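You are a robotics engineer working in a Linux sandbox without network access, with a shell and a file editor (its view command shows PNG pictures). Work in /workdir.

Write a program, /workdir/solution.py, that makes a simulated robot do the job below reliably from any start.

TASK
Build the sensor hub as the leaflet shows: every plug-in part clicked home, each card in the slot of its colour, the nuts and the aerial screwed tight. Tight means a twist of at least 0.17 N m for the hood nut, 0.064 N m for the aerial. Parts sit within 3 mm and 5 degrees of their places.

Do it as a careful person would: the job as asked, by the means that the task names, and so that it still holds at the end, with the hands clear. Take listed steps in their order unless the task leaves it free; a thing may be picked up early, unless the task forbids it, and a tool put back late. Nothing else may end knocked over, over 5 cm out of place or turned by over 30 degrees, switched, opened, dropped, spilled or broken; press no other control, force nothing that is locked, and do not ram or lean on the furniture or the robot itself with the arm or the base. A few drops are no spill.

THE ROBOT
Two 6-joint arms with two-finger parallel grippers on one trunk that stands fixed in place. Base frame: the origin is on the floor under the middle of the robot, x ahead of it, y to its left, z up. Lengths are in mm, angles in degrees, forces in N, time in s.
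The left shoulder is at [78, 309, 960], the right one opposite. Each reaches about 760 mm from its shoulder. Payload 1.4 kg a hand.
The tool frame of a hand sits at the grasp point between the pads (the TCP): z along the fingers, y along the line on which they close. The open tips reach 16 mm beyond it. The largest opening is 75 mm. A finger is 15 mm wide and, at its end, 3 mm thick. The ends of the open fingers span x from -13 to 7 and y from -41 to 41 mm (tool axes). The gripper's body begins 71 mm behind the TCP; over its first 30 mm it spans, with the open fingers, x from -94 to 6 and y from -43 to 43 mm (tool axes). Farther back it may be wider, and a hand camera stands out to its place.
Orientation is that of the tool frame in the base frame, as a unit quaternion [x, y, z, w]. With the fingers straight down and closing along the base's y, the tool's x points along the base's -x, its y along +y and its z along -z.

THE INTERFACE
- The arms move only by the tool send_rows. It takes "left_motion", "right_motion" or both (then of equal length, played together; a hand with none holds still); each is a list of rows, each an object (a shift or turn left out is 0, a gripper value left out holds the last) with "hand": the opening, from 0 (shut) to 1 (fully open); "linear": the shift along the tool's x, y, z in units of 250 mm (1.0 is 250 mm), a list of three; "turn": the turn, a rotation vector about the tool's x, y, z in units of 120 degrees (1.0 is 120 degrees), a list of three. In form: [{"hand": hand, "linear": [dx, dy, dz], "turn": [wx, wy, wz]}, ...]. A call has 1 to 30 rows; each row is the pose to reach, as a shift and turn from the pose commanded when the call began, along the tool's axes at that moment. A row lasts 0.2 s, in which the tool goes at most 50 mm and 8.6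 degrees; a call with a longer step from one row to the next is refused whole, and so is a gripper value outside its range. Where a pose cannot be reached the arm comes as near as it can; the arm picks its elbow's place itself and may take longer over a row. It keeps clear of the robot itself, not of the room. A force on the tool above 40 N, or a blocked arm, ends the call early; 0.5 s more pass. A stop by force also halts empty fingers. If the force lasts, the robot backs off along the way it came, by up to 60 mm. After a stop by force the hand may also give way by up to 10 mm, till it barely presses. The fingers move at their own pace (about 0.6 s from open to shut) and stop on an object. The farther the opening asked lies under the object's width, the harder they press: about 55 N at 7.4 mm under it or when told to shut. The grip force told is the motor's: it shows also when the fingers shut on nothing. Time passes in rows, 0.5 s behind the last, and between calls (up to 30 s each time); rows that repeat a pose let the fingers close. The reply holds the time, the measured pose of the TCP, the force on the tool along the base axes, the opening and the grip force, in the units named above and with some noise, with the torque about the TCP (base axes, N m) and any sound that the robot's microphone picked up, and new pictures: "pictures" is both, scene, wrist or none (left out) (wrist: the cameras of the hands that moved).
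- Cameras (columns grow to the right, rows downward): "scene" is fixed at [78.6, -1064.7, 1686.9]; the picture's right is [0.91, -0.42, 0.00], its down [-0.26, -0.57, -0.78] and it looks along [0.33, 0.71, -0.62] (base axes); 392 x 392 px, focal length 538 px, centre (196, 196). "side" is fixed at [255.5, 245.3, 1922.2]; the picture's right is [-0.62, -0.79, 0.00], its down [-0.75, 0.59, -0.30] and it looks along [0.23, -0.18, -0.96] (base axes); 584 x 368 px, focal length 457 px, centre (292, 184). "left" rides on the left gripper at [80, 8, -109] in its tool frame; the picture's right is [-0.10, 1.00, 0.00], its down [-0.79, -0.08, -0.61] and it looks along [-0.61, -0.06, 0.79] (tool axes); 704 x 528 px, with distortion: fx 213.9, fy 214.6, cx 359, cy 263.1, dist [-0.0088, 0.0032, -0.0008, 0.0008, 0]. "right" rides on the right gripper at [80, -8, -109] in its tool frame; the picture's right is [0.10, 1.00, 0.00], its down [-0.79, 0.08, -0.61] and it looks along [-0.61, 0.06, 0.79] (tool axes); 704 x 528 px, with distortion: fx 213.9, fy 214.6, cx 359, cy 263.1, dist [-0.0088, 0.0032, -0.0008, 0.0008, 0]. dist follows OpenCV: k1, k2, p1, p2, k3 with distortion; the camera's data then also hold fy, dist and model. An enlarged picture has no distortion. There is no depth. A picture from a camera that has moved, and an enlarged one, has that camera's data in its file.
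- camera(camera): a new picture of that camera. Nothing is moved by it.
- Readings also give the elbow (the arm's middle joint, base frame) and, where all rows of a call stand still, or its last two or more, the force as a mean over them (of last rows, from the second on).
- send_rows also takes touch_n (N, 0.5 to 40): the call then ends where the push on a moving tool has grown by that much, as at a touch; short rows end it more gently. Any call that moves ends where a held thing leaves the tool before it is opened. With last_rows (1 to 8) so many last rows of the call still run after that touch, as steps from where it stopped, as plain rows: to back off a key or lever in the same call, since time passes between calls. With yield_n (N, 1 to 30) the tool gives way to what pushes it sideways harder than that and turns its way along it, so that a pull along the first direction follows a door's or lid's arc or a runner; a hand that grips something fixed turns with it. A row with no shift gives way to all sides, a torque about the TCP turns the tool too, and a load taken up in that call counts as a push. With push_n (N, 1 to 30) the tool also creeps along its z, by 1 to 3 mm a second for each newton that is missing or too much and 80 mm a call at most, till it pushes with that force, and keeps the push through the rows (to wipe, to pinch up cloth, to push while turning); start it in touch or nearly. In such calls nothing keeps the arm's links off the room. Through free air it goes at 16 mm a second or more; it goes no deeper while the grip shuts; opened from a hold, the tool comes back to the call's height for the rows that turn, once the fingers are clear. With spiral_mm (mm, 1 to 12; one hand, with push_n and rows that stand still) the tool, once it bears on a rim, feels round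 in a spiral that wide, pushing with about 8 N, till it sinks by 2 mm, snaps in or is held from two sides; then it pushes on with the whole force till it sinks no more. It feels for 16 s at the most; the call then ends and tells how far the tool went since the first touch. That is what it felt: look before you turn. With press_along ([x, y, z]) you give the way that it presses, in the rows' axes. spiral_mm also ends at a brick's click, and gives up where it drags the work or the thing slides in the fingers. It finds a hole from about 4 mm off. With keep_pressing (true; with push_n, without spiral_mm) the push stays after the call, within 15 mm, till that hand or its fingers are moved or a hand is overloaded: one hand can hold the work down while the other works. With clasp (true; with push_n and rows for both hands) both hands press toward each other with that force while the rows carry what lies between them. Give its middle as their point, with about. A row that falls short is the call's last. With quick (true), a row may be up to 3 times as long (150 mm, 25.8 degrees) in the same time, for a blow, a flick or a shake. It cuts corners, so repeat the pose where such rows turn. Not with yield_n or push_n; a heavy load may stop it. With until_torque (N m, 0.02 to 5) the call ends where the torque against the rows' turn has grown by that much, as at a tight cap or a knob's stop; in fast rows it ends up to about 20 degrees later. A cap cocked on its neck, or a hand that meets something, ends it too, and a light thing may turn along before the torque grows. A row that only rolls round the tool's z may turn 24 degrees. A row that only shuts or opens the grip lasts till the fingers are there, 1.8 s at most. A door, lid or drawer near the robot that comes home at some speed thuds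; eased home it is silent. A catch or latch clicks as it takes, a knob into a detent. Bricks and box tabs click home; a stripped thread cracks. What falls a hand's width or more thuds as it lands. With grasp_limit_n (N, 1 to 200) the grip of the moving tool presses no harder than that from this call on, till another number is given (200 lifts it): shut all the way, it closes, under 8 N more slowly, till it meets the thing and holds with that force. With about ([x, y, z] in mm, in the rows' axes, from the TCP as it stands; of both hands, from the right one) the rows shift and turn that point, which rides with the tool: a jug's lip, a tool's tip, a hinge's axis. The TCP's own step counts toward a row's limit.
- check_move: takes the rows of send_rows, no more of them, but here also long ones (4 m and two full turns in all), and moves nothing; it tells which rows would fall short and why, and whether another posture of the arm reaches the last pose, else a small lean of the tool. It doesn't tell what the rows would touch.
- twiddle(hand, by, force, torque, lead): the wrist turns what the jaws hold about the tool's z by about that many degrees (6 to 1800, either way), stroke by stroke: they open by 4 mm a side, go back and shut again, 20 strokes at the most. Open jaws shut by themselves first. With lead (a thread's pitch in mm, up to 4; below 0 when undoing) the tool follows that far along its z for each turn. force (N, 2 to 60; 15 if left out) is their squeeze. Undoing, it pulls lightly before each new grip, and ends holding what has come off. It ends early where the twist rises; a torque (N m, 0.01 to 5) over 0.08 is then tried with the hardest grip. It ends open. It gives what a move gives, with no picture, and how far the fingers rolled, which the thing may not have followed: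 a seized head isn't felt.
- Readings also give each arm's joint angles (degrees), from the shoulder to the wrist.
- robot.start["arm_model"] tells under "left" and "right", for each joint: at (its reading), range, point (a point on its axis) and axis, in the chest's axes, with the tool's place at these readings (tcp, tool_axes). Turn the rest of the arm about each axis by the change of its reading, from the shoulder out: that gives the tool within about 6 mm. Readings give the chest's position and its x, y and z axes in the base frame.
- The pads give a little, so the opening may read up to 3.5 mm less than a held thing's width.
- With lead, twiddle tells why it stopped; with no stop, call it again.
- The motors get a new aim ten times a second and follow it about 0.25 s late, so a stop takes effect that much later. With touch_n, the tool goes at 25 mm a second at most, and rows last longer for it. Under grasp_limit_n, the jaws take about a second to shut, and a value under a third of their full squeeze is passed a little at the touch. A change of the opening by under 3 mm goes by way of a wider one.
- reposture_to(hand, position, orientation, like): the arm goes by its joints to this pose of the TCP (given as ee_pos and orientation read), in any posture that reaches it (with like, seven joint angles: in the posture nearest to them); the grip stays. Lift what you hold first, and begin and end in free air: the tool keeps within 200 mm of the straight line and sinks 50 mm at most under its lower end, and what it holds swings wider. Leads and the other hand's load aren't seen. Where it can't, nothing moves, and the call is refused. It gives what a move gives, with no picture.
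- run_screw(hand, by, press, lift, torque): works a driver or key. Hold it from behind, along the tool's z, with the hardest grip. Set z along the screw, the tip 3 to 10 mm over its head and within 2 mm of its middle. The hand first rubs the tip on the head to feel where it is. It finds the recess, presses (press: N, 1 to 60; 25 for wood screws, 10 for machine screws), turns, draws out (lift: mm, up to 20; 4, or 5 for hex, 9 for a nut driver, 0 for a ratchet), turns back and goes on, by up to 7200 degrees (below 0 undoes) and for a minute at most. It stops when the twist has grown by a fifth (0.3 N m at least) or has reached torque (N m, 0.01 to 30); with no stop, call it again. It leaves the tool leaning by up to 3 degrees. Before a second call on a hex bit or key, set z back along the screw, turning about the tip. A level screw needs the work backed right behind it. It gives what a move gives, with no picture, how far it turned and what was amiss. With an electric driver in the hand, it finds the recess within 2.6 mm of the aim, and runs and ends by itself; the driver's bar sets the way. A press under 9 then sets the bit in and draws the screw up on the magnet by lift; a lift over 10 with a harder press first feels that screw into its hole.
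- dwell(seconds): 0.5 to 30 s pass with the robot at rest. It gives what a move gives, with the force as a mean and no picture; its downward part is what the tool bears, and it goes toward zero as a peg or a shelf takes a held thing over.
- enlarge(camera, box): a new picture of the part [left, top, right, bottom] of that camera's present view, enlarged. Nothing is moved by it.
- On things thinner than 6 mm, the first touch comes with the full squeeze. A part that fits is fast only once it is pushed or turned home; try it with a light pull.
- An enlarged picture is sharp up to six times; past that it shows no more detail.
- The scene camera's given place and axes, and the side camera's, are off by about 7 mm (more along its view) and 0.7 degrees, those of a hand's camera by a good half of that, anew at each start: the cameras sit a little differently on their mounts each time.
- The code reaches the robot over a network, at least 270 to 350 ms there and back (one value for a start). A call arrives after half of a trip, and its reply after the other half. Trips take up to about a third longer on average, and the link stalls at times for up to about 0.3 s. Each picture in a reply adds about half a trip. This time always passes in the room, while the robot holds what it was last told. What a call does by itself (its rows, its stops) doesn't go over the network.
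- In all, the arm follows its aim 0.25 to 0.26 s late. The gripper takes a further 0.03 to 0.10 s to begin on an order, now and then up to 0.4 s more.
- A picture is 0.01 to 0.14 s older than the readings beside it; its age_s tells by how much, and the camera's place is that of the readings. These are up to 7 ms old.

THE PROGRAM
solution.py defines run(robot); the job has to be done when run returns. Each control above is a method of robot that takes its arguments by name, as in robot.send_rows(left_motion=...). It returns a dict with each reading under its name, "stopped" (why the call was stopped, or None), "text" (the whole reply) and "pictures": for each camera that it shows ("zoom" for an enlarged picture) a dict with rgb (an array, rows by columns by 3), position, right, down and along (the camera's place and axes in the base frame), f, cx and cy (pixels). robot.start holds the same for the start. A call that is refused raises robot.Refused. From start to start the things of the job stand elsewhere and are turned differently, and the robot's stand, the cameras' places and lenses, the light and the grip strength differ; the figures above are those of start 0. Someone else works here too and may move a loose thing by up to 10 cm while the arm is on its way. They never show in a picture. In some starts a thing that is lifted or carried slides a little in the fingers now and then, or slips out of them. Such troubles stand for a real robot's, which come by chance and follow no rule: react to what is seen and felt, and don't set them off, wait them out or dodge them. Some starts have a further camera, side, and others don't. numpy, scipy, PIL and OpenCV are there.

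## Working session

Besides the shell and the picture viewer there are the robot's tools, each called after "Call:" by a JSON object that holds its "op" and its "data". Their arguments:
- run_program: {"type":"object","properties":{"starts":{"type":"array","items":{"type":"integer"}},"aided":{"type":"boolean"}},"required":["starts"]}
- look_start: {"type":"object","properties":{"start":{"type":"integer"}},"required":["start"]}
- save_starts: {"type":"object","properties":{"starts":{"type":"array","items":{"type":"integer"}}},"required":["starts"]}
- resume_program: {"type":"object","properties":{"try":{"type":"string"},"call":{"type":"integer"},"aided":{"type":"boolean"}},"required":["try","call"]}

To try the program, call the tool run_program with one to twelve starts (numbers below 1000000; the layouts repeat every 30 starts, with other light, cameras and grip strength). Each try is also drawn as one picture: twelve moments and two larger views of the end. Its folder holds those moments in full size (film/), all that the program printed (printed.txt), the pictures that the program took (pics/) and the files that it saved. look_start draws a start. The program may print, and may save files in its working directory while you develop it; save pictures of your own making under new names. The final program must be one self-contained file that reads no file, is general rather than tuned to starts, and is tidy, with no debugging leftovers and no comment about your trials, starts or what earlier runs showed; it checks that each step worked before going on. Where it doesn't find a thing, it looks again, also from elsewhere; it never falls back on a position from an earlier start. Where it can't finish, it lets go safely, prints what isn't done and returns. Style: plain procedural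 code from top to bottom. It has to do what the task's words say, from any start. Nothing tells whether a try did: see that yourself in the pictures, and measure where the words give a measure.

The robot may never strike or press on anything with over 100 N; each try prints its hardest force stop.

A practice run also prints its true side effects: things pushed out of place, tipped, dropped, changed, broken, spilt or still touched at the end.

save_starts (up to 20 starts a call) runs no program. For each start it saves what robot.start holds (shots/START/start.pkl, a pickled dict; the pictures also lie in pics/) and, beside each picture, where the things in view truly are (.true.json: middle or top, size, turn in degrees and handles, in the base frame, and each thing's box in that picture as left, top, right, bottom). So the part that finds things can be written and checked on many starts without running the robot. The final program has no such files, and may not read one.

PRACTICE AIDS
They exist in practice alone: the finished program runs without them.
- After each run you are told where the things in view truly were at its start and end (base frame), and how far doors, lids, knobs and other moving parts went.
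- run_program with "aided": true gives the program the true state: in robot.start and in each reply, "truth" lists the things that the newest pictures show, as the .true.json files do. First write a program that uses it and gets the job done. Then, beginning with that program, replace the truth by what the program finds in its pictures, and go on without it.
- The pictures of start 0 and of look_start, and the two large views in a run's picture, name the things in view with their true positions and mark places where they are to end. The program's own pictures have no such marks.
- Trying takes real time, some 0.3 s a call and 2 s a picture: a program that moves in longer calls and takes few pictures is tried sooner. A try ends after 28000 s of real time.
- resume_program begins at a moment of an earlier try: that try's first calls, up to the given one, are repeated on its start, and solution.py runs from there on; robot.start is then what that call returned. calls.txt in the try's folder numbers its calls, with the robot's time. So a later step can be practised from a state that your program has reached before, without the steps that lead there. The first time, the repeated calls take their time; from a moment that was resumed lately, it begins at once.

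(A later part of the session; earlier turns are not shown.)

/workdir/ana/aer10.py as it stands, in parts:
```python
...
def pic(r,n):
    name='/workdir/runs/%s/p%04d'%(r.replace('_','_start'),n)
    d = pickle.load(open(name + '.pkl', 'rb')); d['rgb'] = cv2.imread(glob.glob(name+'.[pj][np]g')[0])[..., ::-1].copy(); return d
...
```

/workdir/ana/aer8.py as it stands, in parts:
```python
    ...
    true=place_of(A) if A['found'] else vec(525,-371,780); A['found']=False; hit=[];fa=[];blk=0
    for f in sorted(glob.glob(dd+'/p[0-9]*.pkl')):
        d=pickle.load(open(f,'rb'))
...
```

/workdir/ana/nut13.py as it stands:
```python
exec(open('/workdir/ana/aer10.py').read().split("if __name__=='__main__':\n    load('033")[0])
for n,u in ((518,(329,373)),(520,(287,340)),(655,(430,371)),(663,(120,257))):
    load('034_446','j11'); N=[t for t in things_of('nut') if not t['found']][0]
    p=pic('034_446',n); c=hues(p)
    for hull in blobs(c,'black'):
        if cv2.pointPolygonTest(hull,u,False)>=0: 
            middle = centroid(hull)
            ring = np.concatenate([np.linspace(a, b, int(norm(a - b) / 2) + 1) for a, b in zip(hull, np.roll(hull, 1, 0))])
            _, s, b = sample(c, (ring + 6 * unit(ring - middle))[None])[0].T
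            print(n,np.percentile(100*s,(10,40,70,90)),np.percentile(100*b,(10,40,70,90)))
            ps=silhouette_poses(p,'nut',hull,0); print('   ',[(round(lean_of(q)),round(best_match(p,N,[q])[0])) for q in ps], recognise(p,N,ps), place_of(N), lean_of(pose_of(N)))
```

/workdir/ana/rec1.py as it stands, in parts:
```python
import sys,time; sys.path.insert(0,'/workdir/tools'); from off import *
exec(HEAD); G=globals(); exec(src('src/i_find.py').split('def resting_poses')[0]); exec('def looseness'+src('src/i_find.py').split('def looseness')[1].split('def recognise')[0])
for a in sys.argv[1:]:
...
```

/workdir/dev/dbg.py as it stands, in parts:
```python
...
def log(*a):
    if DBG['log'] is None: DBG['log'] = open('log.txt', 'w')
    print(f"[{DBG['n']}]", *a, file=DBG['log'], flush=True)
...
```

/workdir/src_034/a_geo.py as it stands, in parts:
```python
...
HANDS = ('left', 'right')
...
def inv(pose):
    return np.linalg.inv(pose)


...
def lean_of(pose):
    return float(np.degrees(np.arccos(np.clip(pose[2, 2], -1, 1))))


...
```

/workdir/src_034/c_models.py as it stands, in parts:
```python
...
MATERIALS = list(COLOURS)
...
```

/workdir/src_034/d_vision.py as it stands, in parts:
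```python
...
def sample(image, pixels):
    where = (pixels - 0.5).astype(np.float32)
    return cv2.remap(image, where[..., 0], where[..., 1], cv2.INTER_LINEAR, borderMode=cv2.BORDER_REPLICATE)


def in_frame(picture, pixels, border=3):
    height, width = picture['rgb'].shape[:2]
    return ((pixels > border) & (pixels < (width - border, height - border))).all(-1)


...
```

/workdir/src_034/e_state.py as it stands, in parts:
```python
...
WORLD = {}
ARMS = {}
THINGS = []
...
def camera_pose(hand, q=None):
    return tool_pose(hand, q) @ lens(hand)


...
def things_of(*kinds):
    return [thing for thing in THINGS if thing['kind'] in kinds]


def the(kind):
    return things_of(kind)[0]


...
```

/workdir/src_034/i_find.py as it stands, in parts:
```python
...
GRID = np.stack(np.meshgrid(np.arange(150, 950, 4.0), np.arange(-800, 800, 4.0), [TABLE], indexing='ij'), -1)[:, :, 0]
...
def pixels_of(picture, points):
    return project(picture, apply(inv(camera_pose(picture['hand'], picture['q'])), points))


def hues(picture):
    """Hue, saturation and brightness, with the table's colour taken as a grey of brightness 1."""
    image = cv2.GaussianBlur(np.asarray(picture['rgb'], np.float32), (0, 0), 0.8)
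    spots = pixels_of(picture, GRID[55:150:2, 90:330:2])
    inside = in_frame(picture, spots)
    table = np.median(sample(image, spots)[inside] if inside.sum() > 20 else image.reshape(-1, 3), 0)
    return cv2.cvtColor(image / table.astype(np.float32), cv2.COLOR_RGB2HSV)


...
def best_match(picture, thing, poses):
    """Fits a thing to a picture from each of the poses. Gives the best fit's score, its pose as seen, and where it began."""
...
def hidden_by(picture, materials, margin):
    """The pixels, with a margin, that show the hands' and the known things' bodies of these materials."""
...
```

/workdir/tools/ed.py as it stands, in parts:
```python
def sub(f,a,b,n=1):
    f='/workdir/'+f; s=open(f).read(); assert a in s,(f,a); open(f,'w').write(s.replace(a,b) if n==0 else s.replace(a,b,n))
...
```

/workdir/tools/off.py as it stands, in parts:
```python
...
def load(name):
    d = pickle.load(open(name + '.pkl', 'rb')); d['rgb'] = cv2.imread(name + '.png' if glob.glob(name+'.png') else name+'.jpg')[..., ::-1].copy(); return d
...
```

```bash
cd /workdir && cat src/f_move.py src/h_plan.py; cat dev/dbg.py
```

```text
# ---------------------------------------------------------------- moving the arms

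# In degrees of command: each joint's friction, and how unevenly it slips.
FRICTION = vec(0.25, 0.23, 0.46, 0.55, 0.42, 0.42)
JERK = vec(0.09, 0.15, 0.28, 0.26, 0.11, 0.11)
JOINT_SETS = np.array(list(itertools.product((0, 1), repeat=6))[1:])
SHOULDER = np.eye(6)[1]
WEIGHTS = {'board': 1.6, 'hood': 2.6}


def levers(hand, point, q=None):
    """How a point that rides with the tool shifts and turns for a degree of each joint."""
    q = ARMS[hand]['q'] if q is None else q
    local = inv(tool_pose(hand, q)) @ shift(*point)
    return np.array([twist(shift(*-point) @ tool_pose(hand, q + 0.01 * e) @ local) for e in np.eye(6)]) * 100


def yielding(hand, point, q=None):
    """How far the command has to lead the joints for each newton and newton metre that the tool exerts at a point."""
    return np.degrees(levers(hand, point, q) * np.repeat((0.18 / np.pi, 1), 3) / STIFFNESS[:, None])


def stretch(hand, q):
    """How far out from the shoulder the wrist is, in metres. The shoulder's friction and sag grow with that."""
    return norm(apply(chain(hand, q), vec(-44, 0, -186))[:2]) / 1000


def resting(hand, q=None):
    """The command under which an arm stays at the joint readings q, or where it is, with its load."""
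    q, thing = ARMS[hand]['q'] if q is None else q, ARMS[hand]['held']
    aim = q + SHOULDER * (0.13 - 0.55 * stretch(hand, q))
    if thing is not None and thing['kind'] in WEIGHTS:
        aim += WEIGHTS[thing['kind']] * yielding(hand, (tool_pose(hand, q) @ own_pose(thing))[:3, 3], q)[:, 2]
    return aim


def sync(hand):
    """Gives the arm an absolute command, so that the command that later rows start from is known."""
    arm = ARMS[hand]
    arm['aim'] = np.clip(resting(hand), LOWEST + 1, HIGHEST - 1)
    pose, arm['synced'] = shoulder(hand) @ chain(hand, arm['aim']), True
    try:
        call('reposture_to', hand=hand, position=pose[:3, 3].tolist(), like=np.insert(arm['aim'], 2, 0).tolist(),
             orientation=Rotation.from_matrix(pose[:3, :3]).as_quat().tolist())
    except WORLD['robot'].Refused:
        arm['aim'] = arm['q']


def aim_of(hand):
    if not ARMS[hand]['synced']:
        sync(hand)
    return ARMS[hand]['aim']


def paced(hand, aims, pace):
    """Joint commands, one a row, that pass through the aims at no more than pace (mm a row)."""
    rows = []
    for a, b in zip(aims, aims[1:]):
        poses = np.array([chain(hand, q) for q in np.linspace(a, b, 7)])
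        steps = twist(inv(poses[:-1]) @ poses[1:])
        length = 6 * max(np.linalg.norm(steps[:, :3], axis=1).max(), 5.5 * np.linalg.norm(steps[:, 3:], axis=1).max())
        rows += list(np.linspace(a, b, int(length / pace) + 2)[1:])
    return rows


def play(rows, opening=None, **options):
    """Runs each hand's command through its list of joint aims, one a row. Tells whether nothing stopped it."""
    pace = 130 if options.get('quick') else 46
    rows = {hand: paced(hand, [aim_of(hand), *np.clip(aims, LOWEST - 1, HIGHEST + 1)], pace) for hand, aims in rows.items()}
    count = max(map(len, rows.values()))
    for begun in range(0, count, 30):
        motions = {}
        for hand, aims in rows.items():
            part = [aims[min(i, len(aims) - 1)] for i in range(begun, min(count, begun + 30))]
            steps = twist(inv(chain(hand, ARMS[hand]['aim'])) @ np.array([chain(hand, q) for q in part]))
            motions[hand + '_motion'] = [{'linear': (s[:3] / 250).tolist(), 'turn': (s[3:] / 120).tolist()} for s in steps]
            if opening is not None:
                motions[hand + '_motion'][0]['hand'] = float(np.clip(opening / 75, 0, 1))
            ARMS[hand]['aim'] = part[-1]
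        call('send_rows', **motions, **options)
        if not all(ARMS[hand]['synced'] for hand in rows):
            return False
    return True


def leading(hand, path, pace):
    """Joint commands for a path of joint readings. They first take up each joint's friction, and then lead it by that."""
    arm = ARMS[hand]
    aim_of(hand)
    steps = np.diff([arm['q'], *path], axis=0)
    ways = np.sign(steps) * (np.abs(steps) > 0.02)
    friction = FRICTION + SHOULDER * 1.55 * stretch(hand, path[-1])
    leads = resting(hand, path[-1]) - path[-1] + ways * (friction + np.maximum(0, ways * arm['stuck']))
    arm['stuck'] = np.clip(arm['stuck'] + 0.15 * ways[-1], -0.5, 0.5)
    return [arm['q'] + leads[0]] + paced(hand, [arm['q'] + leads[0], *(path + leads)], pace)


def follow(hand, path, pace=42, **options):
    """Takes a hand along a path of joint readings through free air. Tells whether it got there."""
    arm = ARMS[hand]
    play({hand: leading(hand, path, pace)}, **options)
    arm['synced'] &= np.abs(arm['aim'] - resting(hand)).max() < 5
    return arm['synced']


def line(hand, *poses, step=25):
    """Joint readings along straight lines from the tool's present pose through the poses."""
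    path, here = [], tool_pose(hand)
    for pose in poses:
        change = twist(inv(here) @ pose)
        count = int(max(norm(change[:3]), 4 * norm(change[3:])) / step) + 1
        path += [joints_for(hand, here @ from_twist(change * (i + 1) / count)) for i in range(count)]
        here = pose
    return path


def slide(hand, *poses, pace=25, **options):
    return follow(hand, line(hand, *poses), pace, **options)


def miss_of(hand, pose, point):
    """How far off the pose the tool is: sideways at the point, in height, and in angle."""
    error = tool_pose(hand) @ inv(pose)
    off = apply(error, point) - point
    return norm(off[:2]), off[2], norm(rotvec(error))


def settle(hand, pose, within, tries, point=None, above=0.0, size=30):
    """Brings the tool close to a pose nearby, or to that far above it on the shoulder's arc, by as few joints as will do.

    The miss is reckoned at a point of a thing of that size, and counts less along the arc."""
    miss = np.inf
    for _ in range(tries):
        rates = levers(hand, pose[:3, 3] if point is None else point)
        change = joints_for(hand, pose) - ARMS[hand]['q'] + SHOULDER * above / rates[1, 2]
        rates[:, :2] -= np.outer(rates[:, 2], np.clip(rates[1, :2] / rates[1, 2], -1, 1))
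        rates *= 1, 1, 0.4, 0.3 + size / 250, 0.3 + size / 250, size / 57
        before, miss = miss, norm(change @ rates)
        if miss < within or miss > max(4, 0.85 * before):
            break
        if miss > 7:
            slide(hand, tool_pose(hand, ARMS[hand]['q'] + change), pace=15)
            continue
        steps = np.array([change @ rates @ np.linalg.pinv(rates * used[:, None]) for used in JOINT_SETS])
        misses = (((steps - change) @ rates) ** 2).sum(1) + JOINT_SETS @ (JERK ** 2 * (rates ** 2).sum(1))
        follow(hand, [ARMS[hand]['q'] + steps[np.argmin(misses)]], 6)


def bear(hand, pose, point, force, arc=0.0):
    """Goes down to a pose and bears on whatever holds the tool back with up to that force.

    It goes the first bit of the way by the shoulder alone, whose arc is truer than a line of all joints."""
    q, rates = ARMS[hand]['q'], levers(hand, point)
    aims = leading(hand, [q - SHOULDER * arc / rates[1, 2]] * (arc > 0) + [joints_for(hand, pose)], 4)
    return play({hand: aims + paced(hand, [aims[-1], aims[-1] - force * yielding(hand, point)[:, 2]], 5)})


def grip(hand, opening, **options):
    return call('send_rows', **{hand + '_motion': [{'hand': float(np.clip(opening / 75, 0, 1))}]}, **options)


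# ---------------------------------------------------------------- ways through free space

PARKED = {hand: shift(250, 520 * s, 1000) @ pointing(40 * s, 10) for hand, s in SIDE.items()}
GRIPPERS = {}
BULGES = np.array([(x, side * y, z) for x, y, z in ((-140, 36, -205), (-140, 36, -132), (-96, 62, -80), (96, 24, -110)) for side in (-1, 1)])


def gripper(opening):
    key = round(opening)
    if key not in GRIPPERS:
        GRIPPERS[key] = finger_shape(key) + WRIST
    return GRIPPERS[key]


def obstacles(*skipped):
    resting = [thing for thing in known(*skipped) if not thing['hand'] and not (thing['home'] and thing['home']['hand'])]
    return np.concatenate([WORLD['leaflet']] + [apply(pose_of(thing), SKINS[thing['kind']]) for thing in resting])


def boxed(points, low, high):
    x, y, z = points.T
    return points[(x > low[0]) & (x < high[0]) & (y > low[1]) & (y < high[1]) & (z > low[2]) & (z < high[2])]


def clearance(bodies, pose, cloud, enough=20.0):
    """How far convex bodies at a pose stay from a cloud of points and from the table, which the fingertips may touch."""
    points = np.array([body['points'] for body in bodies])
    lows, highs = apply(pose, points).min(1), apply(pose, points).max(1)
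    gap = min(enough, (lows[:, 2] - TABLE + 3 * (points[:, 0, 2] > 0)).min())
    near = boxed(cloud, lows.min(0) - gap, highs.max(0) + gap)
    for body, low, high in zip(bodies, lows, highs):
        if len(near) and len(close := boxed(near, low - gap, high + gap)):
            gap = min(gap, (body['planes'] @ inv(pose) @ np.vstack([close.T, np.ones(len(close))])).max(0).min())
    return gap


def load_of(hand):
    """The gripper's bodies and the box round what it holds."""
    thing, bodies = ARMS[hand]['held'], gripper(ARMS[hand]['width'])
    if thing is None:
        return bodies
    corners = CORNERS[thing['kind']]
    return bodies + [solid(apply(own_pose(thing), box(*zip(corners.min(0), corners.max(0)), 'black')['points']), 'black')]


def rear_of(poses):
    """How far ahead of the trunk's middle the gripper ends."""
    return (poses[..., 0, :3] @ BULGES.T).min(-1) + poses[..., 0, 3]


def pushing_cost(poses):
    """In a hard push the command leads the tool toward the trunk, where the arm does not go."""
    return (np.maximum(0, 230 - rear_of(poses)) / 10) ** 2


def reach_cost(hand, poses):
    """What it costs to have the tool at poses: more near the joints' limits, near the trunk, and with the arm stretched or folded."""
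    q = joints_for(hand, poses)
    spare, elbow, rear = leeway(q), q[..., 2], rear_of(poses)
    excesses = (12 - spare) / 8, (np.abs(elbow - 105) - 40) / 30, (52 - elbow) / 9, (185 - rear) / 25, (q[..., 0] - 56) / 8
    cost = sum(np.maximum(0, excess) ** 2 for excess in excesses)
    return np.where((spare > 2.5) & (rear > 150) & (q[..., 0] < 68), cost, np.inf)


def raised(pose, height):
    return shift(0, 0, height) @ pose


def approach_cost(hand, poses, height=20):
    """What it costs to bring the tool down to poses from a height above them."""
    return np.maximum(reach_cost(hand, poses), reach_cost(hand, raised(poses, height)))


def limited(q):
    return np.clip(q, LOWEST + 1, HIGHEST - 1)


def route(hand, goal):
    """A path of joint readings to a tool pose: up, over or past everything in the way, and down."""
    start, bodies, cloud = tool_pose(hand), load_of(hand), np.concatenate([obstacles(), arm_points(OTHER[hand])])
    far = norm(twist(inv(start) @ goal) * (1, 1, 1, 2, 2, 2)) > 90
    needed = 15 if far else np.clip(min(clearance(bodies, start, cloud), clearance(bodies, goal, cloud)) - 1, 1, 15)
    points, best = np.concatenate([body['points'] for body in bodies]), None
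    for height, inward in itertools.product(range(int(TABLE), 1061, 30), (0, 70, 140)[:1 + 2 * far]):
        up, down = ([limited(joints_for(hand, shift(0, 0, z - pose[2, 3]) @ pose))
                     for z in np.linspace(pose[2, 3], max(height, pose[2, 3]), int(max(0, height - pose[2, 3]) / 45 + 1.99))]
                    for pose in (start, goal))
        middle = tool_pose(hand, (up[-1] + down[-1]) / 2)
        middle = shift(*inward * unit((shoulder(hand) - middle)[:3, 3] * (1, 1, 0))) @ middle
        if inward and reach_cost(hand, middle) > 6:
            continue
        stops = [up[-1]] + [joints_for(hand, middle)] * (inward > 0) + [down[-1]]
        across = [tool_pose(hand, q) for a, b in zip(stops, stops[1:]) for q in np.linspace(a, b, int(np.abs(a - b).max() / 3) + 3)]
        gap = min(apply(pose, points)[:, 2].min() for pose in across) - TABLE - 45 if far else 20
        gap = min(clearance(bodies, pose, cloud) for pose in across) - needed if gap > 0 else gap - 100
        if best is None or gap > best[0] + 1:
            best = gap, up[1:] + stops[1:-1] + down[::-1]
        if best[0] > -1:
            break
    return best[1]


def edge_points(bodies):
    return np.concatenate([np.linspace(body['points'][a], body['points'][b], 7) for body in bodies for a, b, _, _ in body['edges']])


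def link_points(hand, q):
    """Points round an arm's links from the elbow to the wrist, at the joint readings q."""
    elbow = apply(shoulder(hand) @ turn(0, 0, -SIDE[hand] * q[0]) @ shift(20, 0, 0) @ turn(0, q[1], 0), vec(0, 0, 264))
    links = np.linspace(elbow, apply(tool_pose(hand, q), vec(-80, 0, -166)), 12)
    return (links[:, None] + 35 * np.vstack([np.eye(3), -np.eye(3)])).reshape(-1, 3)


def arm_points(hand, q=None):
    """Points over an arm's gripper and along its links, now or at the joint readings q."""
    q = ARMS[hand]['q'] if q is None else q
    return np.concatenate([link_points(hand, q), apply(tool_pose(hand, q), edge_points(load_of(hand)))])


def arm_gap(hand, q, other_q=None):
    """How far an arm at the joint readings q stays from the other one."""
    return cKDTree(arm_points(OTHER[hand], other_q)).query(arm_points(hand, q), distance_upper_bound=100)[0].min()


def park(hand):
    if norm(tool_pose(hand)[:3, 3] - PARKED[hand][:3, 3]) > 40:
        travel(hand, PARKED[hand], alone=False)


def travel(hand, goal, opening=None, alone=True):
    """Goes to a pose through free air. Unless both hands are to work together, the other one makes way first."""
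    if alone:
        park(OTHER[hand])
    if not follow(hand, route(hand, goal), opening=opening):
        holding(hand)
        follow(hand, route(hand, goal), opening=opening)


def viewpoint(hand, target, distance, steep=45, heading=None, working=None):
    """A tool pose from which the hand's camera sees a point past its own fingers, the other arm and the things.

    If the other arm is to work at the point, with the joint readings working, the view runs across its camera's."""
    outward = np.degrees(np.arctan2(*(target - shoulder(hand)[:3, 3])[1::-1]))
    options, other_view = [], unit(target - camera_pose(OTHER[hand], working)[:3, 3]) * (working is not None)
    for yaw, tilt, far in itertools.product(outward + np.arange(-90, 91, 15), range(-20, 51, 10), distance * vec(1, 1.25, 1.6, 2.2)):
        pose = shift(*target) @ pointing(yaw, tilt) @ inv(shift(*lens(hand)[:3, 3] + far * vec(-0.31, 0, 0.95)))
        if (reach := reach_cost(hand, pose)) < np.inf:
            options.append((far / distance * 2 + abs(tilt + 18 - steep) / 30 + abs(wrap(yaw - (outward if heading is None else heading))) / 60
                            + reach / 4 + 5 * (other_view @ pose[:3, :3] @ vec(-0.31, 0, 0.95)) ** 4, pose))
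    cloud, other = obstacles(), cKDTree(arm_points(OTHER[hand], working))
    tall = cKDTree(cloud[cloud[:, 2] > target[2] + 20])
    for _, pose in sorted(options, key=first):
        sight = np.linspace((pose @ lens(hand))[:3, 3], target, 60)
        if (other.query(sight[:-int(3600 / distance)])[0].min() > 15 and tall.query(sight)[0].min() > 8
                and clearance(load_of(hand), pose, cloud, 25) > 20
                and all(arm_gap(hand, joints_for(hand, pose), q) > 70 for q in (None, working))):
            return pose
    return None


# ---------------------------------------------------------------- DEV
import pickle, time, os, traceback, json
np.set_printoptions(precision=2, suppress=True, linewidth=220)
DBG = {'n': 0, 'pic': 0, 'log': None, 'calls': []}
def log(*a):
    if DBG['log'] is None: DBG['log'] = open('log.txt', 'w')
    print(f"[{DBG['n']}]", *a, file=DBG['log'], flush=True)
def extra(r):
    return ' | '.join(l for l in r['text'].split('\n') if (not l.startswith(('left', 'right', 'time', 'chest')) or 'hand out' in l) and 'of its own' not in l)
_call = call
class TimeUp(BaseException): pass
def call(name, **kw):
    if now() > DBG.get('cap', 1e9): DBG['cap'] = 1e9; raise TimeUp()
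    try: r = _call(name, **kw)
    except Exception as e:
        DBG['n'] += 1; log('REFUSED', name, str(e)[:200]); raise
    DBG['n'] += 1; DBG['r'] = r if 'left_ee_pos' in r else DBG.get('r')
    DBG['calls'].append((name, {k: v for k, v in kw.items() if not k.endswith('motion')}, {k: v for k, v in r.items() if k not in ('pictures', 'text')}, {h: dict(q=ARMS[h]['q'], aim=ARMS[h].get('aim')) for h in HANDS}))
    if extra(r) or r.get('stopped'): log('   >', name, r.get('stopped'), extra(r))
    return r
_enlarged = enlarged
def enlarged(hand, corners):
    p = _enlarged(hand, corners); p['n'] = DBG['n']
    cv2.imwrite(f"p{p['n']:04d}.jpg", p['rgb'][..., ::-1], [cv2.IMWRITE_JPEG_QUALITY, 96, cv2.IMWRITE_JPEG_SAMPLING_FACTOR, cv2.IMWRITE_JPEG_SAMPLING_FACTOR_444])
    pickle.dump({**{k: v for k, v in p.items() if k != 'rgb'}, 'fits': [], 'arms': {h: (ARMS[h]['q'], ARMS[h]['width']) for h in HANDS}}, open(f"p{p['n']:04d}.pkl", 'wb'))
    return p
_fit = fit
def fit(picture, shape, guess, spread, others=(), search=12, start=None):
    r = _fit(picture, shape, guess, spread, others, search, start); DBG['fit'] = (guess, spread, others, search, r); return r
_correct = correct
def correct(rates, residual, noise, gate):
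    DBG['chi'] = residual @ np.linalg.inv(rates @ WORLD['spread'] @ rates.T + noise) @ residual
    return _correct(rates, residual, noise, gate)
def kind_of(shape): return next((k for k, s in SHAPES.items() if s is shape), None)
_measure = measure
def measure(picture, shape, function, slots, others, *a, **k):
    DBG['chi'] = -1; t = time.process_time(); ok = _measure(picture, shape, function, slots, others, *a, **k)
    guess, spread, others, search, (pose, share, found, noise) = DBG['fit']
    log(f"   see p{picture.get('n')} {picture['hand'][0]} {kind_of(shape)} {'ok' if ok else 'NO'} sh {share:.2f} chi {DBG['chi']:.0f} srch {search:.0f} d", twist(inv(guess) @ pose).round(1), 'sd', np.sqrt(np.diag(noise)).round(1), f'{time.process_time() - t:.1f}s')
    name = f"p{picture.get('n', 0):04d}.pkl"
    if os.path.exists(name):
        d = pickle.load(open(name, 'rb')); d['fits'].append(dict(kind=kind_of(shape), guess=guess, spread=spread, search=search, pose=pose, share=share, ok=ok, others=[(kind_of(s), T, len(s)) for s, T in others])); pickle.dump(d, open(name, 'wb'))
    return ok
def checkpoint(name):
    pickle.dump(({k: v for k, v in WORLD.items() if k != 'robot'}, ARMS, THINGS, DBG['n']), open(f'ck_{name}.pkl', 'wb')); pickle.dump([j['done'] for j in JOBS], open(f'jobs_{name}.pkl', 'wb')); log('CHECKPOINT', name, DBG['n'])
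def restore(robot, path):
    w, a, t, DBG['n'] = pickle.load(open(path, 'rb')); WORLD.update(w, robot=robot); ARMS.update({h: {'stuck': np.zeros(6), **v} for h, v in a.items()}); THINGS[:] = t
    for j, d in zip(JOBS, pickle.load(open(path.replace('ck_', 'jobs_'), 'rb'))): j['done'] = d
_recognise = recognise
def recognise(picture, thing, poses):
    t = time.process_time(); ok = _recognise(picture, thing, poses)
    log(f"  recog p{picture.get('n')} {thing['kind']} {len(poses)} {'YES' if ok else 'no'}", *([place_of(thing).round(), round(yaw_of(pose_of(thing))), round(lean_of(pose_of(thing)))] if ok else [p[:3, 3].round() for p in poses[:1]]), f'{time.process_time() - t:.1f}s')
    name = f"p{picture.get('n', 0):04d}.pkl"; d = pickle.load(open(name, 'rb'))
    d.setdefault('recog', []).append(dict(kind=thing['kind'], poses=poses, ok=ok, camera=camera_pose(picture['hand'], picture['q']))); pickle.dump(d, open(name, 'wb'))
    return ok
def force(hand):
    r = DBG['r']; return np.array(r.get(hand + '_mean force', r[hand + '_contact_force']))
def run(robot):
    try: main(robot)
    except TimeUp: log('TIME UP'); print('TIME UP; done:', *[j['kind'] for j in JOBS if j['done']])
    except Exception: log(traceback.format_exc()); print("CRASH", traceback.format_exc()[-90:])
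    finally: pickle.dump(DBG['calls'], open('calls.pkl', 'wb')); checkpoint('end')
def now(): return DBG['r']['time'] if DBG.get('r') else 0
def traced(name, before=None, after=None):
    g = globals()[name]
    def f(*a, **k):
        if before: log(f't{now():.0f} {name}', before(*a, **k))
        r = g(*a, **k)
        if after: log(f't{now():.0f}   {name} ->', after(r, *a, **k))
        return r
    globals()[name] = f
def pz(P): return f'{P[:3, 3].round(1)} yaw {yaw_of(P):.1f} lean {lean_of(P):.1f}'
def rel(job, thing): return twist(inv(goal_of(job)) @ pose_of(thing)).round(1)
traced('pick', lambda h, t, g: f"{h} {t['kind']} {g['use']} w{g['width']:.0f} open{g['opening']:.0f} tilt{180 - lean_of(pose_of(t) @ g['pose']):.0f} at {pz(pose_of(t))} q{joints_for(h, pose_of(t) @ g['pose']).round()}", lambda r, h, t, g: f"{r} width {ARMS[h]['width']}")
traced('put_down', lambda h, s: f"{h} {pz(s)}")
traced('close_on', None, lambda r, h, t, g: f"{r} width {ARMS[h]['width']} of {g['width']:.1f}")
traced('hand_over', lambda h, j: h, lambda r, *a: r)
traced('confirm', None, lambda r, h, t: f"{t['kind']} {r}")
traced('lose', lambda t: f"{t['kind']} {place_of(t).round()}")
traced('drag', lambda w: f"{pz(pose_of(the('chassis')))} to {pz(w[-1])}", lambda r, w: pz(pose_of(the('chassis'))))
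traced('line_up', lambda h, j, t: f"{h} {j['kind']} goal {pz(goal_of(j))}", lambda r, h, j, t: f"{r} {rel(j, ARMS[h]['held']) if ARMS[h]['held'] else ''} q{ARMS[h]['q'].round()}")
traced('settle', None, lambda r, h, p, w, t, point=None, *a: f"{vec(*miss_of(h, p, p[:3, 3] if point is None else point)).round(1)} F{force(h).round()}")
traced('bear', None, lambda r, h, p, point, *a: f"{vec(*miss_of(h, p, point)).round(1)} F{force(h).round()}")
traced('tuck_in', lambda h, j, t, c: f"{c} from {rel(j, ARMS[h]['held'])}", lambda r, h, j, *a: f"{rel(j, ARMS[h]['held'])} F{force(h).round()}")
traced('lower_in', None, lambda r, h, j, *a: f"{rel(j, ARMS[h]['held'])}")
traced('has_entered', None, lambda r, hs, j, t: f"{j['kind']} {r} {rel(j, t)}")
traced('push_home', None, lambda r, h, j, *a: f"{r} {rel(j, ARMS[h]['held']) if ARMS[h]['held'] else 'let go'}")
traced('grip_anew', None, lambda r, h: f"{r} width {ARMS[h]['width']}")
traced('make_way', lambda t: f"{t['kind']} {pz(pose_of(t))}", lambda r, t: f"{r}")
traced('press_on', lambda j, f: f"{j['kind']} {j['pose'][:2, 3]} {f} missing {clicks_missing()}", lambda r, j, f: f"missing {clicks_missing()}")
traced('thrust', None, lambda r, h, p, point, f: f"{f} {vec(*miss_of(h, p, point)).round(1)} F{force(h).round()}")
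traced('draw_nearer', lambda t: f"{t['kind']} {pz(pose_of(t))}", lambda r, t: f"{r} {[pz(pose_of(o)) for o in things_of(t['kind']) if o['found']]}")
traced('check_board', lambda: 'begin', lambda r: f"{JOBS[0]['done']}")
_stays_on = stays_on
def stays_on(hand):
    global play
    inner, seen = play, [tool_pose(hand)[2, 3]]
    def play(*a, **k): r = inner(*a, **k); seen.append(tool_pose(hand)[2, 3]); return r
    try: r = _stays_on(hand)
    finally: play = inner
    log(f"t{now():.0f} stays_on {r}", (np.array(seen) - seen[0]).round(1)); log(f"NOTE rise{seen[1] - seen[0]:.1f}"); return r
_feel_bench = feel_bench
def feel_bench(hand, pose):
    z = tool_pose(hand, joints_for(hand, pose))[2, 3]; q = joints_for(hand, pose); DBG['chi'] = -1
    r = _feel_bench(hand, pose)
    log(f"t{now():.0f} feel_bench {r} dz {tool_pose(hand, q)[2, 3] - z:.1f} chi {DBG['chi']:.1f}"); return r
traced('screw_home', lambda h, j: f"range {turning_range(h, goal_of(j), inv(own_pose(ARMS[h]['held'])))[[0, -1]]}", lambda r, h, j: f"{r}")
traced('twist_of', None, lambda r, h: f"{r:.2f} lag {(ARMS[h]['aim'] - resting(h)).round(1)} F{force(h).round()} T{DBG['r'][h + '_wrist_torque']} z {tool_pose(h)[:3, 3].round(1)} w {ARMS[h]['width']} g {DBG['r'][h + '_grasp_force']}")
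traced('do_job', lambda j: f"===== {j['kind']} {j['pose'][:2, 3]}", lambda r, j: f"{j['kind']} DONE={j['done']} cpu {time.process_time():.0f}")
traced('set_aside', lambda h: ARMS[h]['held'] and ARMS[h]['held']['kind'])
traced('viewpoint', None, lambda r, *a, **k: r is not None)
def start_no(): return int(os.getcwd().split('start')[-1].split('_')[0])
def do_jobs(kinds=None):
    for i, job in 2 * list(enumerate(JOBS))[:9] + 2 * list(enumerate(JOBS))[9:]:
        if not job['done'] and (kinds is None or job['kind'] in kinds):
            attempt(do_job, job); checkpoint(f'j{i:02d}')
    for hand in HANDS: park(hand)
    print('t', round(now()), 'cpu', round(time.process_time()), 'not:', *[j['kind'] for j in JOBS if not j['done'] and (kinds is None or j['kind'] in kinds)])
_is_caught = is_caught
def is_caught(hand, job):
    global play
    inner, seen = play, [rel(job, ARMS[hand]['held'])[:3]]
    def play(*a, **k): r = inner(*a, **k); seen.append(rel(job, ARMS[hand]['held'])[:3]); return r
    try: r = _is_caught(hand, job)
    finally: play = inner
    log(f"t{now():.0f} is_caught {r} span {norm((seen[1] - seen[2])[:2]):.1f}", *seen); log(f"NOTE tug{norm((seen[1] - seen[2])[:2]):.1f}h{seen[-1][2]:.1f}"); return r
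```

```bash
cd /workdir && export OMP_NUM_THREADS=1 OPENBLAS_NUM_THREADS=1 && cat > /tmp/e1.py <<'EOF'
exec(open('/workdir/tools/ed.py').read())
sub('src/i_find.py',"""    spots = pixels_of(picture, GRID[55:150:2, 90:330:2])
    inside = in_frame(picture, spots)
    table = np.median(sample(image, spots)[inside] if inside.sum() > 20 else image.reshape(-1, 3), 0)
""","""    spots = pixels_of(picture, GRID[::2, ::2][WORLD['bench'][::2, ::2]][None] if 'bench' in WORLD else GRID[55:150:2, 90:330:2])
    bare = in_frame(picture, spots) & (sample(hidden_by(picture, MATERIALS, 4), spots) == 0)
    table = np.median(sample(image, spots)[bare] if bare.sum() > 20 else image.reshape(-1, 3), 0)
""")
EOF
python3 /tmp/e1.py; python3 ana/nut13.py
cat > ana/wb1.py <<'EOF'
exec(open('/workdir/ana/aer10.py').read().split("if __name__=='__main__':\n    load('033")[0])
import os
def old(picture):
    image = cv2.GaussianBlur(np.asarray(picture['rgb'], np.float32), (0, 0), 0.8)
    spots = pixels_of(picture, GRID[55:150:2, 90:330:2]); inside = in_frame(picture, spots)
    return np.median(sample(image, spots)[inside] if inside.sum() > 20 else image.reshape(-1, 3), 0)
def new(picture):
    image = cv2.GaussianBlur(np.asarray(picture['rgb'], np.float32), (0, 0), 0.8)
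    spots = pixels_of(picture, GRID[::2, ::2][WORLD['bench'][::2, ::2]][None] if 'bench' in WORLD else GRID[55:150:2, 90:330:2])
    bare = in_frame(picture, spots) & (sample(hidden_by(picture, MATERIALS, 4), spots) == 0)
    return np.median(sample(image, spots)[bare] if bare.sum() > 20 else image.reshape(-1, 3), 0), bare.sum()
for d in sorted(glob.glob('/workdir/runs/034_start*')):
    r=os.path.basename(d).replace('start','')
    cks=sorted((pickle.load(open(f,'rb'))[3],f.split('ck_')[1][:-4]) for f in glob.glob(d+'/ck_*.pkl'))
    out=[];cnt=0
    for f in sorted(glob.glob(d+'/p[0-9]*.pkl')):
        P=pickle.load(open(f,'rb'))
        if abs(P['f']-214*704/414)>3: continue
        n=P['n']; load(r,next((c for m,c in cks if m>=n),'end'))
        if n<=cks[0][0]: WORLD.pop('bench')
        for h in HANDS: ARMS[h]['q'],ARMS[h]['width']=P['arms'][h]
        p=pic(r,n); a=old(p); b,k=new(p); cnt+=1
        ra=b/a
        if abs(ra-1).max()>0.06: out.append(f"{n}{'s' if n<=cks[0][0] else ''}:{(100*ra).round().astype(int).tolist()}({k})")
    print(r,cnt,*out)
EOF
python3 ana/wb1.py
```

```text
518 [0.5 1.3 1.8 2.5] [ 64.9  81.1  98.5 103.2]
    [(0, 13), (90, 15), (90, 14)] True [ 418. -179.  747.] 0.08140293582852418
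520 [ 0.7  3.4  5.8 21. ] [ 11.7  39.3  88.  108.2]
    [] False [ 3.  -0.  12.8] 144.0850881977234
655 [ 0.9  1.6 15.2 36.4] [34.1 74.8 79.7 82.5]
    [] False [ 3.  -0.  12.8] 144.0850881977234
663 [0.7 1.1 1.5 2. ] [ 92.3 104.  118.2 126.2]
    [(0, 19), (90, 18), (90, 19)] True [ 416. -171.  747.] 0.0748786986156425
034_444 26 31s:[109, 110, 110](961) 581:[94, 94, 94](2694) 586:[65, 83, 97](2345) 896:[106, 106, 105](2494) 915:[120, 118, 123](2287) 918:[91, 91, 91](2416)
034_445 47 34s:[112, 113, 113](878) 36s:[106, 106, 106](978) 48s:[111, 111, 110](1378) 50s:[204, 160, 125](503) 138:[106, 107, 107](1811) 388:[112, 112, 113](673) 391:[107, 109, 107](1156)
034_446 69 39s:[105, 106, 106](1144) 47s:[108, 108, 107](1342) 52s:[106, 107, 107](1183) 54s:[139, 132, 123](598) 56s:[174, 142, 113](719) 158:[108, 110, 104](1681) 204:[94, 96, 88](1047) 518:[198, 157, 128](1742) 520:[193, 158, 126](1262) 634:[115, 114, 112](2166) 639:[121, 121, 103](2269) 643:[90, 91, 89](2051) 652:[116, 116, 113](2477) 655:[147, 137, 122](2172) 663:[178, 144, 121](2640) 665:[231, 200, 179](1163) 668:[214, 178, 146](984) 672:[159, 130, 111](1267) 677:[94, 95, 93](2094) 684:[143, 124, 111](1252) 687:[206, 168, 134](907) 690:[108, 107, 108](1619) 696:[110, 109, 111](1151) 928:[114, 114, 113](2305) 933:[121, 121, 105](2307) 937:[90, 91, 89](2030) 945:[115, 115, 112](2537) 948:[138, 132, 122](2194) 956:[202, 157, 124](1912) 958:[175, 145, 119](2238) 961:[228, 190, 158](983) 966:[157, 130, 111](1285) 971:[93, 94, 92](2075) 978:[159, 144, 128](950) 981:[206, 168, 133](964)
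034_447 14 52s:[107, 107, 107](787)
034_448 180 16s:[105, 105, 106](1838) 41s:[106, 106, 106](1438) 194:[130, 133, 127](665) 196:[107, 109, 106](1992) 198:[112, 114, 112](1082) 200:[106, 108, 105](1988) 202:[112, 114, 111](1093) 204:[106, 107, 105](2004) 206:[112, 114, 111](1095) 208:[106, 107, 105](2021) 210:[111, 114, 111](1091) 212:[106, 107, 105](1983) 214:[112, 114, 112](1072) 216:[105, 107, 105](2013) 218:[112, 114, 112](1088) 220:[106, 107, 105](1999) 222:[111, 113, 111](1093) 234:[106, 108, 105](1963) 236:[113, 114, 112](1081) 238:[106, 107, 105](2002) 240:[111, 114, 111](1089) 252:[106, 107, 105](1993) 254:[112, 114, 112](1077) 266:[105, 107, 105](1980) 268:[112, 114, 112](1088) 280:[106, 108, 105](1985) 282:[111, 114, 112](1090) 284:[106, 108, 105](1990) 286:[112, 114, 111](1096) 298:[107, 108, 105](1947) 300:[112, 114, 112](1083) 312:[106, 107, 105](1972) 314:[111, 114, 111](1088) 316:[106, 107, 105](2010) 318:[111, 114, 112](1098) 320:[106, 107, 105](1997) 322:[111, 114, 111](1084) 324:[106, 108, 105](1991) 326:[111, 114, 112](1093) 338:[106, 108, 106](1944) 340:[111, 114, 111](1088) 342:[106, 107, 105](2018) 344:[111, 113, 111](1097) 346:[106, 107, 105](2005) 348:[112, 114, 111](1088) 360:[106, 108, 105](1959) 362:[111, 114, 112](1093) 364:[106, 108, 105](2000) 366:[111, 114, 111](1089) 368:[106, 107, 105](2021) 370:[112, 115, 112](1082) 372:[106, 108, 105](1982) 374:[111, 114, 112](1094) 386:[106, 108, 105](2024) 388:[112, 114, 111](1083) 390:[106, 107, 105](2003) 392:[112, 114, 111](1090) 394:[106, 107, 105](2027) 396:[111, 114, 111](1088) 398:[106, 108, 105](1991) 400:[111, 114, 111](1097) 412:[106, 107, 105](1991) 414:[112, 114, 112](1083) 416:[106, 107, 105](2006) 418:[112, 114, 112](1085) 420:[106, 108, 105](1986) 422:[112, 114, 111](1089) 434:[106, 108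, 106](1976) 436:[112, 114, 111](1085) 448:[106, 108, 105](1992) 450:[112, 114, 112](1079) 452:[107, 108, 106](1972) 454:[111, 114, 112](1089) 456:[106, 107, 105](2012) 458:[111, 113, 111](1088) 460:[106, 108, 105](1999) 462:[111, 114, 112](1098) 474:[106, 107, 105](1999) 476:[111, 114, 111](1083) 478:[106, 108, 105](2009) 480:[112, 114, 111](1098) 482:[106, 108, 105](1971) 484:[111, 113, 111](1095) 486:[106, 108, 105](1990) 488:[112, 114, 112](1086) 490:[106, 107, 105](2016) 492:[111, 114, 111](1090) 494:[106, 107, 105](1998) 496:[111, 114, 112](1085) 508:[107, 108, 106](1966) 510:[112, 114, 111](1089) 512:[106, 107, 105](2003) 514:[112, 114, 112](1094) 516:[106, 107, 105](2002) 518:[111, 114, 111](1097) 520:[106, 107, 105](2026) 522:[111, 114, 111](1093) 534:[106, 108, 105](1990) 536:[112, 115, 112](1075) 538:[106, 108, 105](1984) 540:[112, 114, 112](1091) 552:[108, 110, 107](1604) 554:[114, 118, 115](779) 589:[120, 119, 111](841)
034_449 15 55s:[106, 106, 107](1046) 106:[105, 106, 105](2242)
034_450 25 16s:[106, 106, 106](1671) 44s:[109, 109, 109](1293) 47s:[131, 132, 119](916) 49s:[211, 164, 125](461) 51s:[117, 116, 113](857) 155:[104, 106, 105](2225) 195:[111, 112, 113](2097) 197:[130, 131, 133](1807) 283:[140, 161, 164](709) 285:[104, 108, 109](1430) 557:[177, 157, 150](2068) 559:[107, 105, 101](2540) 904:[142, 135, 142](3744)
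034_452 14 172:[105, 106, 105](2944)
034_458 22 36s:[111, 112, 113](1233) 45s:[107, 108, 108](963) 50s:[106, 106, 106](787) 126:[108, 108, 108](1291) 148:[108, 109, 109](2658) 175:[104, 106, 107](2130) 239:[106, 107, 107](1319)
034_463 39 29s:[107, 109, 111](1726) 31s:[107, 107, 107](1042) 40s:[106, 108, 108](1736) 90:[110, 111, 112](743) 92:[109, 110, 109](2126) 94:[109, 110, 111](1179) 97:[107, 107, 114](630) 104:[111, 113, 112](1605) 160:[116, 117, 118](760) 162:[109, 110, 110](2176) 166:[111, 112, 112](759) 184:[114, 112, 114](1100) 187:[110, 109, 110](2076) 190:[109, 108, 109](2400) 194:[89, 89, 89](491) 221:[107, 108, 108](2792)
034_469 20 17s:[105, 106, 106](1947) 23s:[107, 108, 110](1963) 31s:[106, 106, 107](1050) 170:[87, 89, 86](1785) 190:[86, 88, 86](1750) 534:[108, 108, 108](2369) 573:[88, 88, 91](2966)
034_471 15
```

```bash
cd /workdir && export OMP_NUM_THREADS=1 OPENBLAS_NUM_THREADS=1 && cat ana/aer7.py; grep -n "recog.*nut" runs/030_start23/log.txt | tail -8; grep -n "def support" -A22 src/d_vision.py; grep -n "'nut'" src/c_models.py; grep -l "recog.* nut .*YES.* 9[0-9] [0-9.]*s$" runs/0*/log.txt
```

```text
import re,glob,sys
kind=sys.argv[1]
for f in sorted(glob.glob('/workdir/runs/0[23][0-9]_start*/log.txt'))[-int(sys.argv[2]):]:
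    cur=None; o=[]
    for l in open(f):
        if m:=re.search(r'do_job ===== (\w+)',l): cur=m[1]
        if cur!=kind: continue
        if m:=re.search(r'line_up (l|r)\w+ '+kind,l): hand=m[1]
        if m:=re.search(r'settle -> \[([^\]]*)\]',l): st=[float(x) for x in m[1].split()]
        if m:=re.search(r'NOTE tug([\d.]+)h(-?[\d.]+)',l): o.append(f'{hand}s{st[0]}/t{m[1]}/h{m[2]}')
        if o and (m:=re.search(r'has_entered -> \w+ (\w+) \[([^\]]*)\]',l)): v=[float(x) for x in m[2].split()]; o[-1]+=f'>{v[2]}a{(v[0]**2+v[1]**2)**.5:.1f}{m[1][0]}'
        if m:=re.search(r'NOTE rise(-?[\d.]+)',l): o[-1]+=f'r{m[1]}'
    if o: print(f.split('/')[3].replace('start',''),*o[:7],end=' | ')
30:[19]   recog p19 nut 4 no [ 372. -378.  752.] 0.1s
53:[42]   recog p42 nut 3 YES [ 267. -371.  747.] 43 0 0.3s
61:[51]   recog p51 nut 3 YES [ 333. -393.  747.] -9 0 0.2s
653:[504]   recog p504 nut 3 YES [ 329. -144.  752.] -14 90 0.7s
655:[505]   recog p505 nut 3 YES [ 335. -193.  747.] 19 0 0.4s
167:def support(picture, shape, pose, others):
168-    """How much speaks for a pose: the outline that the picture shows, less a price for all of it."""
169-    point, normal, contrast = outline(picture, shape, pose, others, 3)
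170-    if len(point) < 12:
171-        return 0.0
172-    response = responses(picture, project(picture, apply(pose, point)), normal, contrast, 1.5, 1.0)[1]
173-    return float((np.clip(response.max(1) / 0.3, 0, 1) - 0.45).sum())
130:    'nut': [rod(0, 0, (4, 14), 24.2, 'black', 20), rod(0, 0, (0, 4), 13, 'black')],
135:COUNTS = {'chassis': 1, 'board': 1, 'hood': 1, **{kind: len(PLACES[kind]) for kind in PLACES}, 'nut': 2, 'aerial': 1}
136:SYMMETRY = {'fuse': 180, 'nut': 20, 'aerial': 20}
runs/018_start30/log.txt
runs/018_start39/log.txt
runs/030_start23/log.txt
runs/033_start437/log.txt
```

```bash
cd /workdir && export OMP_NUM_THREADS=1 OPENBLAS_NUM_THREADS=1 && cat > ana/nut14.py <<'EOF'
exec(open('/workdir/ana/aer10.py').read().split("if __name__=='__main__':\n    load('033")[0])
import os
res=[]
for d in sorted(glob.glob('/workdir/runs/03[0-4]_start*')):
    r=os.path.basename(d).replace('start','')
    try: cks=sorted((pickle.load(open(f,'rb'))[3],f.split('ck_')[1][:-4]) for f in glob.glob(d+'/ck_*.pkl'))
    except Exception: continue
    if not cks or not os.path.exists(d+'/log.txt'): continue
    for m in re.finditer(r'recog p(\d+) nut \d+ (YES|no)(.*)',open(d+'/log.txt').read()):
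        n=int(m[1]); p=pic(r,n); load(r,next((c for k,c in cks if k>=n),'end'))
        for h in HANDS: ARMS[h]['q'],ARMS[h]['width']=p['arms'][h]
        for t in things_of('nut'): t['found']=False
        for t in THINGS:
            if t['hand']: t['found']=False
        R=[x for x in p['recog'] if x['kind']=='nut'][0]
        ps=[camera_pose(p['hand'],p['q'])@inv(R['camera'])@q for q in R['poses']]
        up=best_match(p,the('nut'),[q for q,o in zip(ps,R['poses']) if lean_of(o)<45])[0]; ly=best_match(p,the('nut'),[q for q,o in zip(ps,R['poses']) if lean_of(o)>45])[0]
        if max(up,ly)>=8: res.append((round(ly/max(up,10),2),r,n,round(up),round(ly),m[2]))
res.sort(reverse=True); print(len(res)); print(*res[:22],sep='\n')
EOF
time python3 ana/nut14.py
```

```text
133
(3.08, '033_437', 1075, 0, 31, 'no')
(2.28, '033_441', 1304, 0, 23, 'no')
(1.75, '032_422', 20, 0, 18, 'no')
(1.6, '030_23', 504, 0, 16, 'YES')
(1.36, '033_437', 1064, 0, 14, 'no')
(1.3, '033_437', 1027, 0, 13, 'no')
(1.18, '030_26', 27, 33, 39, 'YES')
(1.17, '034_450', 13, 34, 40, 'YES')
(1.16, '033_437', 1081, 29, 33, 'YES')
(1.13, '032_420', 14, 35, 39, 'YES')
(1.11, '034_446', 27, 35, 38, 'YES')
(1.11, '033_435', 20, 33, 37, 'YES')
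(1.08, '032_421', 24, 61, 65, 'YES')
(1.07, '034_444', 11, 63, 68, 'YES')
(1.07, '031_174', 13, 66, 71, 'YES')
(1.06, '033_441', 1305, 0, 11, 'no')
(1.06, '030_24', 13, 65, 69, 'YES')
(1.05, '033_437', 1125, 33, 34, 'YES')
(1.05, '033_437', 1124, 46, 48, 'YES')
(1.05, '032_424', 10, 82, 86, 'YES')
(1.05, '031_54', 13, 63, 67, 'YES')
(1.03, '033_437', 1049, 33, 34, 'YES')
real	0m25.491s
user	0m21.867s
sys	0m0.911s
```

```bash
cd /workdir; for d in runs/03[0-4]_start*; do echo -n "$(basename $d | sed s/start//):$(grep -h -o '^t [0-9]*\|TIME UP' $d/printed.txt | head -1 | tr -d 't ')  "; done; echo; for r in $(ls -d runs/0[23][0-9]_start* | awk -F'start' '$2%30==28'); do echo $r; grep -n "pick .*board\|pick ->\|close_on\|put_down" $r/log.txt | head -8 | cut -c1-200; done; grep -n "'board'" -A14 src/c_models.py | head -60
```

```text
030_20:2292  030_21:2174  030_22:2032  030_23:2320  030_24:1603  030_25:2172  030_26:2369  030_27:2058  030_28:2209  030_29:2278  030_392:2084  030_404:2552  031_114:  031_144:  031_174:  031_54:2528  031_55:2020  031_84:2337  032_420:2304  032_421:TIMEUP  032_422:2021  032_423:2335  032_424:1940  032_425:2017  032_426:2141  032_427:2109  032_428:2200  032_429:2497  032_430:2224  032_431:2052  033_432:1846  033_433:2463  033_434:2284  033_435:1825  033_436:1726  033_437:2804  033_438:1906  033_439:1958  033_440:2100  033_441:TIMEUP  033_442:1749  033_443:1757  034_444:2079  034_445:2056  034_446:1899  034_447:1737  034_448:1666  034_449:1722  034_450:2086  034_452:1837  034_458:2036  034_463:2236  034_469:2177  034_471:1872  
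runs/030_start28
67:[60] t108   close_on -> True width 27.3 of 28.0
68:[61] t109   pick -> True width 27.3
69:[61] t109 put_down right [ 537. -276.  740.] yaw 90.0 lean 0.0
84:[75] t139   close_on -> True width 13.9 of 15.0
85:[76] t141   pick -> True width 13.9
86:[76] t141 put_down right [ 441.5 -387.1  740. ] yaw 30.0 lean 0.0
101:[90] t171   close_on -> True width 9.0 of 10.0
102:[91] t172   pick -> True width 9.0
runs/034_start448
66:[59] t79   close_on -> True width 27.1 of 28.0
67:[60] t80   pick -> True width 27.1
68:[60] t80 put_down right [ 537.  -260.3  740. ] yaw 105.0 lean 0.0
83:[74] t108   close_on -> True width 14.1 of 15.0
84:[75] t109   pick -> True width 14.1
85:[75] t109 put_down right [ 442. -371.  740.] yaw 0.0 lean 0.0
100:[89] t133   close_on -> True width 9.0 of 10.0
101:[90] t134   pick -> True width 9.0
119:    'chassis': chassis_shape(), 'board': board_shape(), 'hood': hood_shape(),
120-    **{colour: card_shape(colour) for colour in CARDS},
121-    'relay': [box((-7.5, 7.5), (-14, 14), (4.2, 27), 'orange', 1), box(span(0, 14.3), span(0, 27.3), (0, 4.2), 'black'),
122-              box(span(3.8, 3.3), (-16, -14), (1, 4.4), 'orange'), box(span(0, 6.8), span(-10.8, 3.4), (27, 27.1), 'white')],
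123-    'fuse': [box((-13, 13), (-5, 5), (0, 18), 'purple', 1)] + [box(span(x, 6.1), (-5.1, 5.1), (0, 5), 'white') for x in (-8, 8)],
124-    'flex': [box((-12, 12), (-6.1, 6.1), (0, 12), 'cream', 1), box(span(5.1, 2.9), (-8.3, -6), (1, 3.4), 'cream'),
125-             box(span(-5.5, 9.7), (-0.2, 0.2), (12, 31.2), 'brown'), box(span(-5.5, 9.7), span(0, 3.8), (31.2, 38), 'black', 0.5)]
126-    + [box(span(x, 1.8), (-6.2, 6.2), (0, 5.1), 'table', 0.4) for x in (-11.2, 11.2)],
127-    'terminal': [box((-11, 11), (-7, 7), (0, 18), 'green', 1), box(span(5, 3), (-9, -7), (1, 5), 'green')]
128-    + [box(span(x, 4), (-7.1, -7), (8.8, 13.3), 'black') for x in (-7.1, 0, 7.1)]
129-    + [rod(x, 1, (18, 18.2), 4.5, 'white') for x in (-7.1, 0, 7.1)],
130-    'nut': [rod(0, 0, (4, 14), 24.2, 'black', 20), rod(0, 0, (0, 4), 13, 'black')],
131-    'aerial': [rod(0, 0, (0, 13.4), 15.2, 'gold'), rod(0, 0, (13.4, 28), 15.3, 'black'), rod(0, 0, (28, 34.5), 15.3, 'black', top=9.8),
132-               rod(0, 0, (34.5, 74), 9.8, 'black', top=8), rod(0, 0, (74, 76), 8, 'black', top=5)]}
133-CORNERS = {kind: np.concatenate([body['points'] for body in shape]) for kind, shape in SHAPES.items()}
--
135:COUNTS = {'chassis': 1, 'board': 1, 'hood': 1, **{kind: len(PLACES[kind]) for kind in PLACES}, 'nut': 2, 'aerial': 1}
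136-SYMMETRY = {'fuse': 180, 'nut': 20, 'aerial': 20}
137-WRIST = [box((-76, -12), (-32, 32), (-205, -100), 'finger'), box((-140, -12), (-36, 36), (-205, -132), 'finger'),
138-         box((8, 66), (-22, 22), (-125, -80), 'finger'),
139-         solid([(x, y, z) for x, z in ((64, -94), (84, -94), (100, -119), (64, -128)) for y in (-24, 24)], 'finger')]
140-
141-
142-def skin(shape):
143-    """Points on the surface of a shape, for finding how near something comes to it."""
144-    cloud = []
145-    for body in shape:
146-        low, high = body['points'].min(0), body['points'].max(0)
147-        if high[2] - low[2] > 0.3:
148-            spacing = 2.5 if (high - low).max() < 100 else 5
149-            axes = [np.linspace(a, b, int((b - a) / spacing) + 2) for a, b in zip(low, high)]
```

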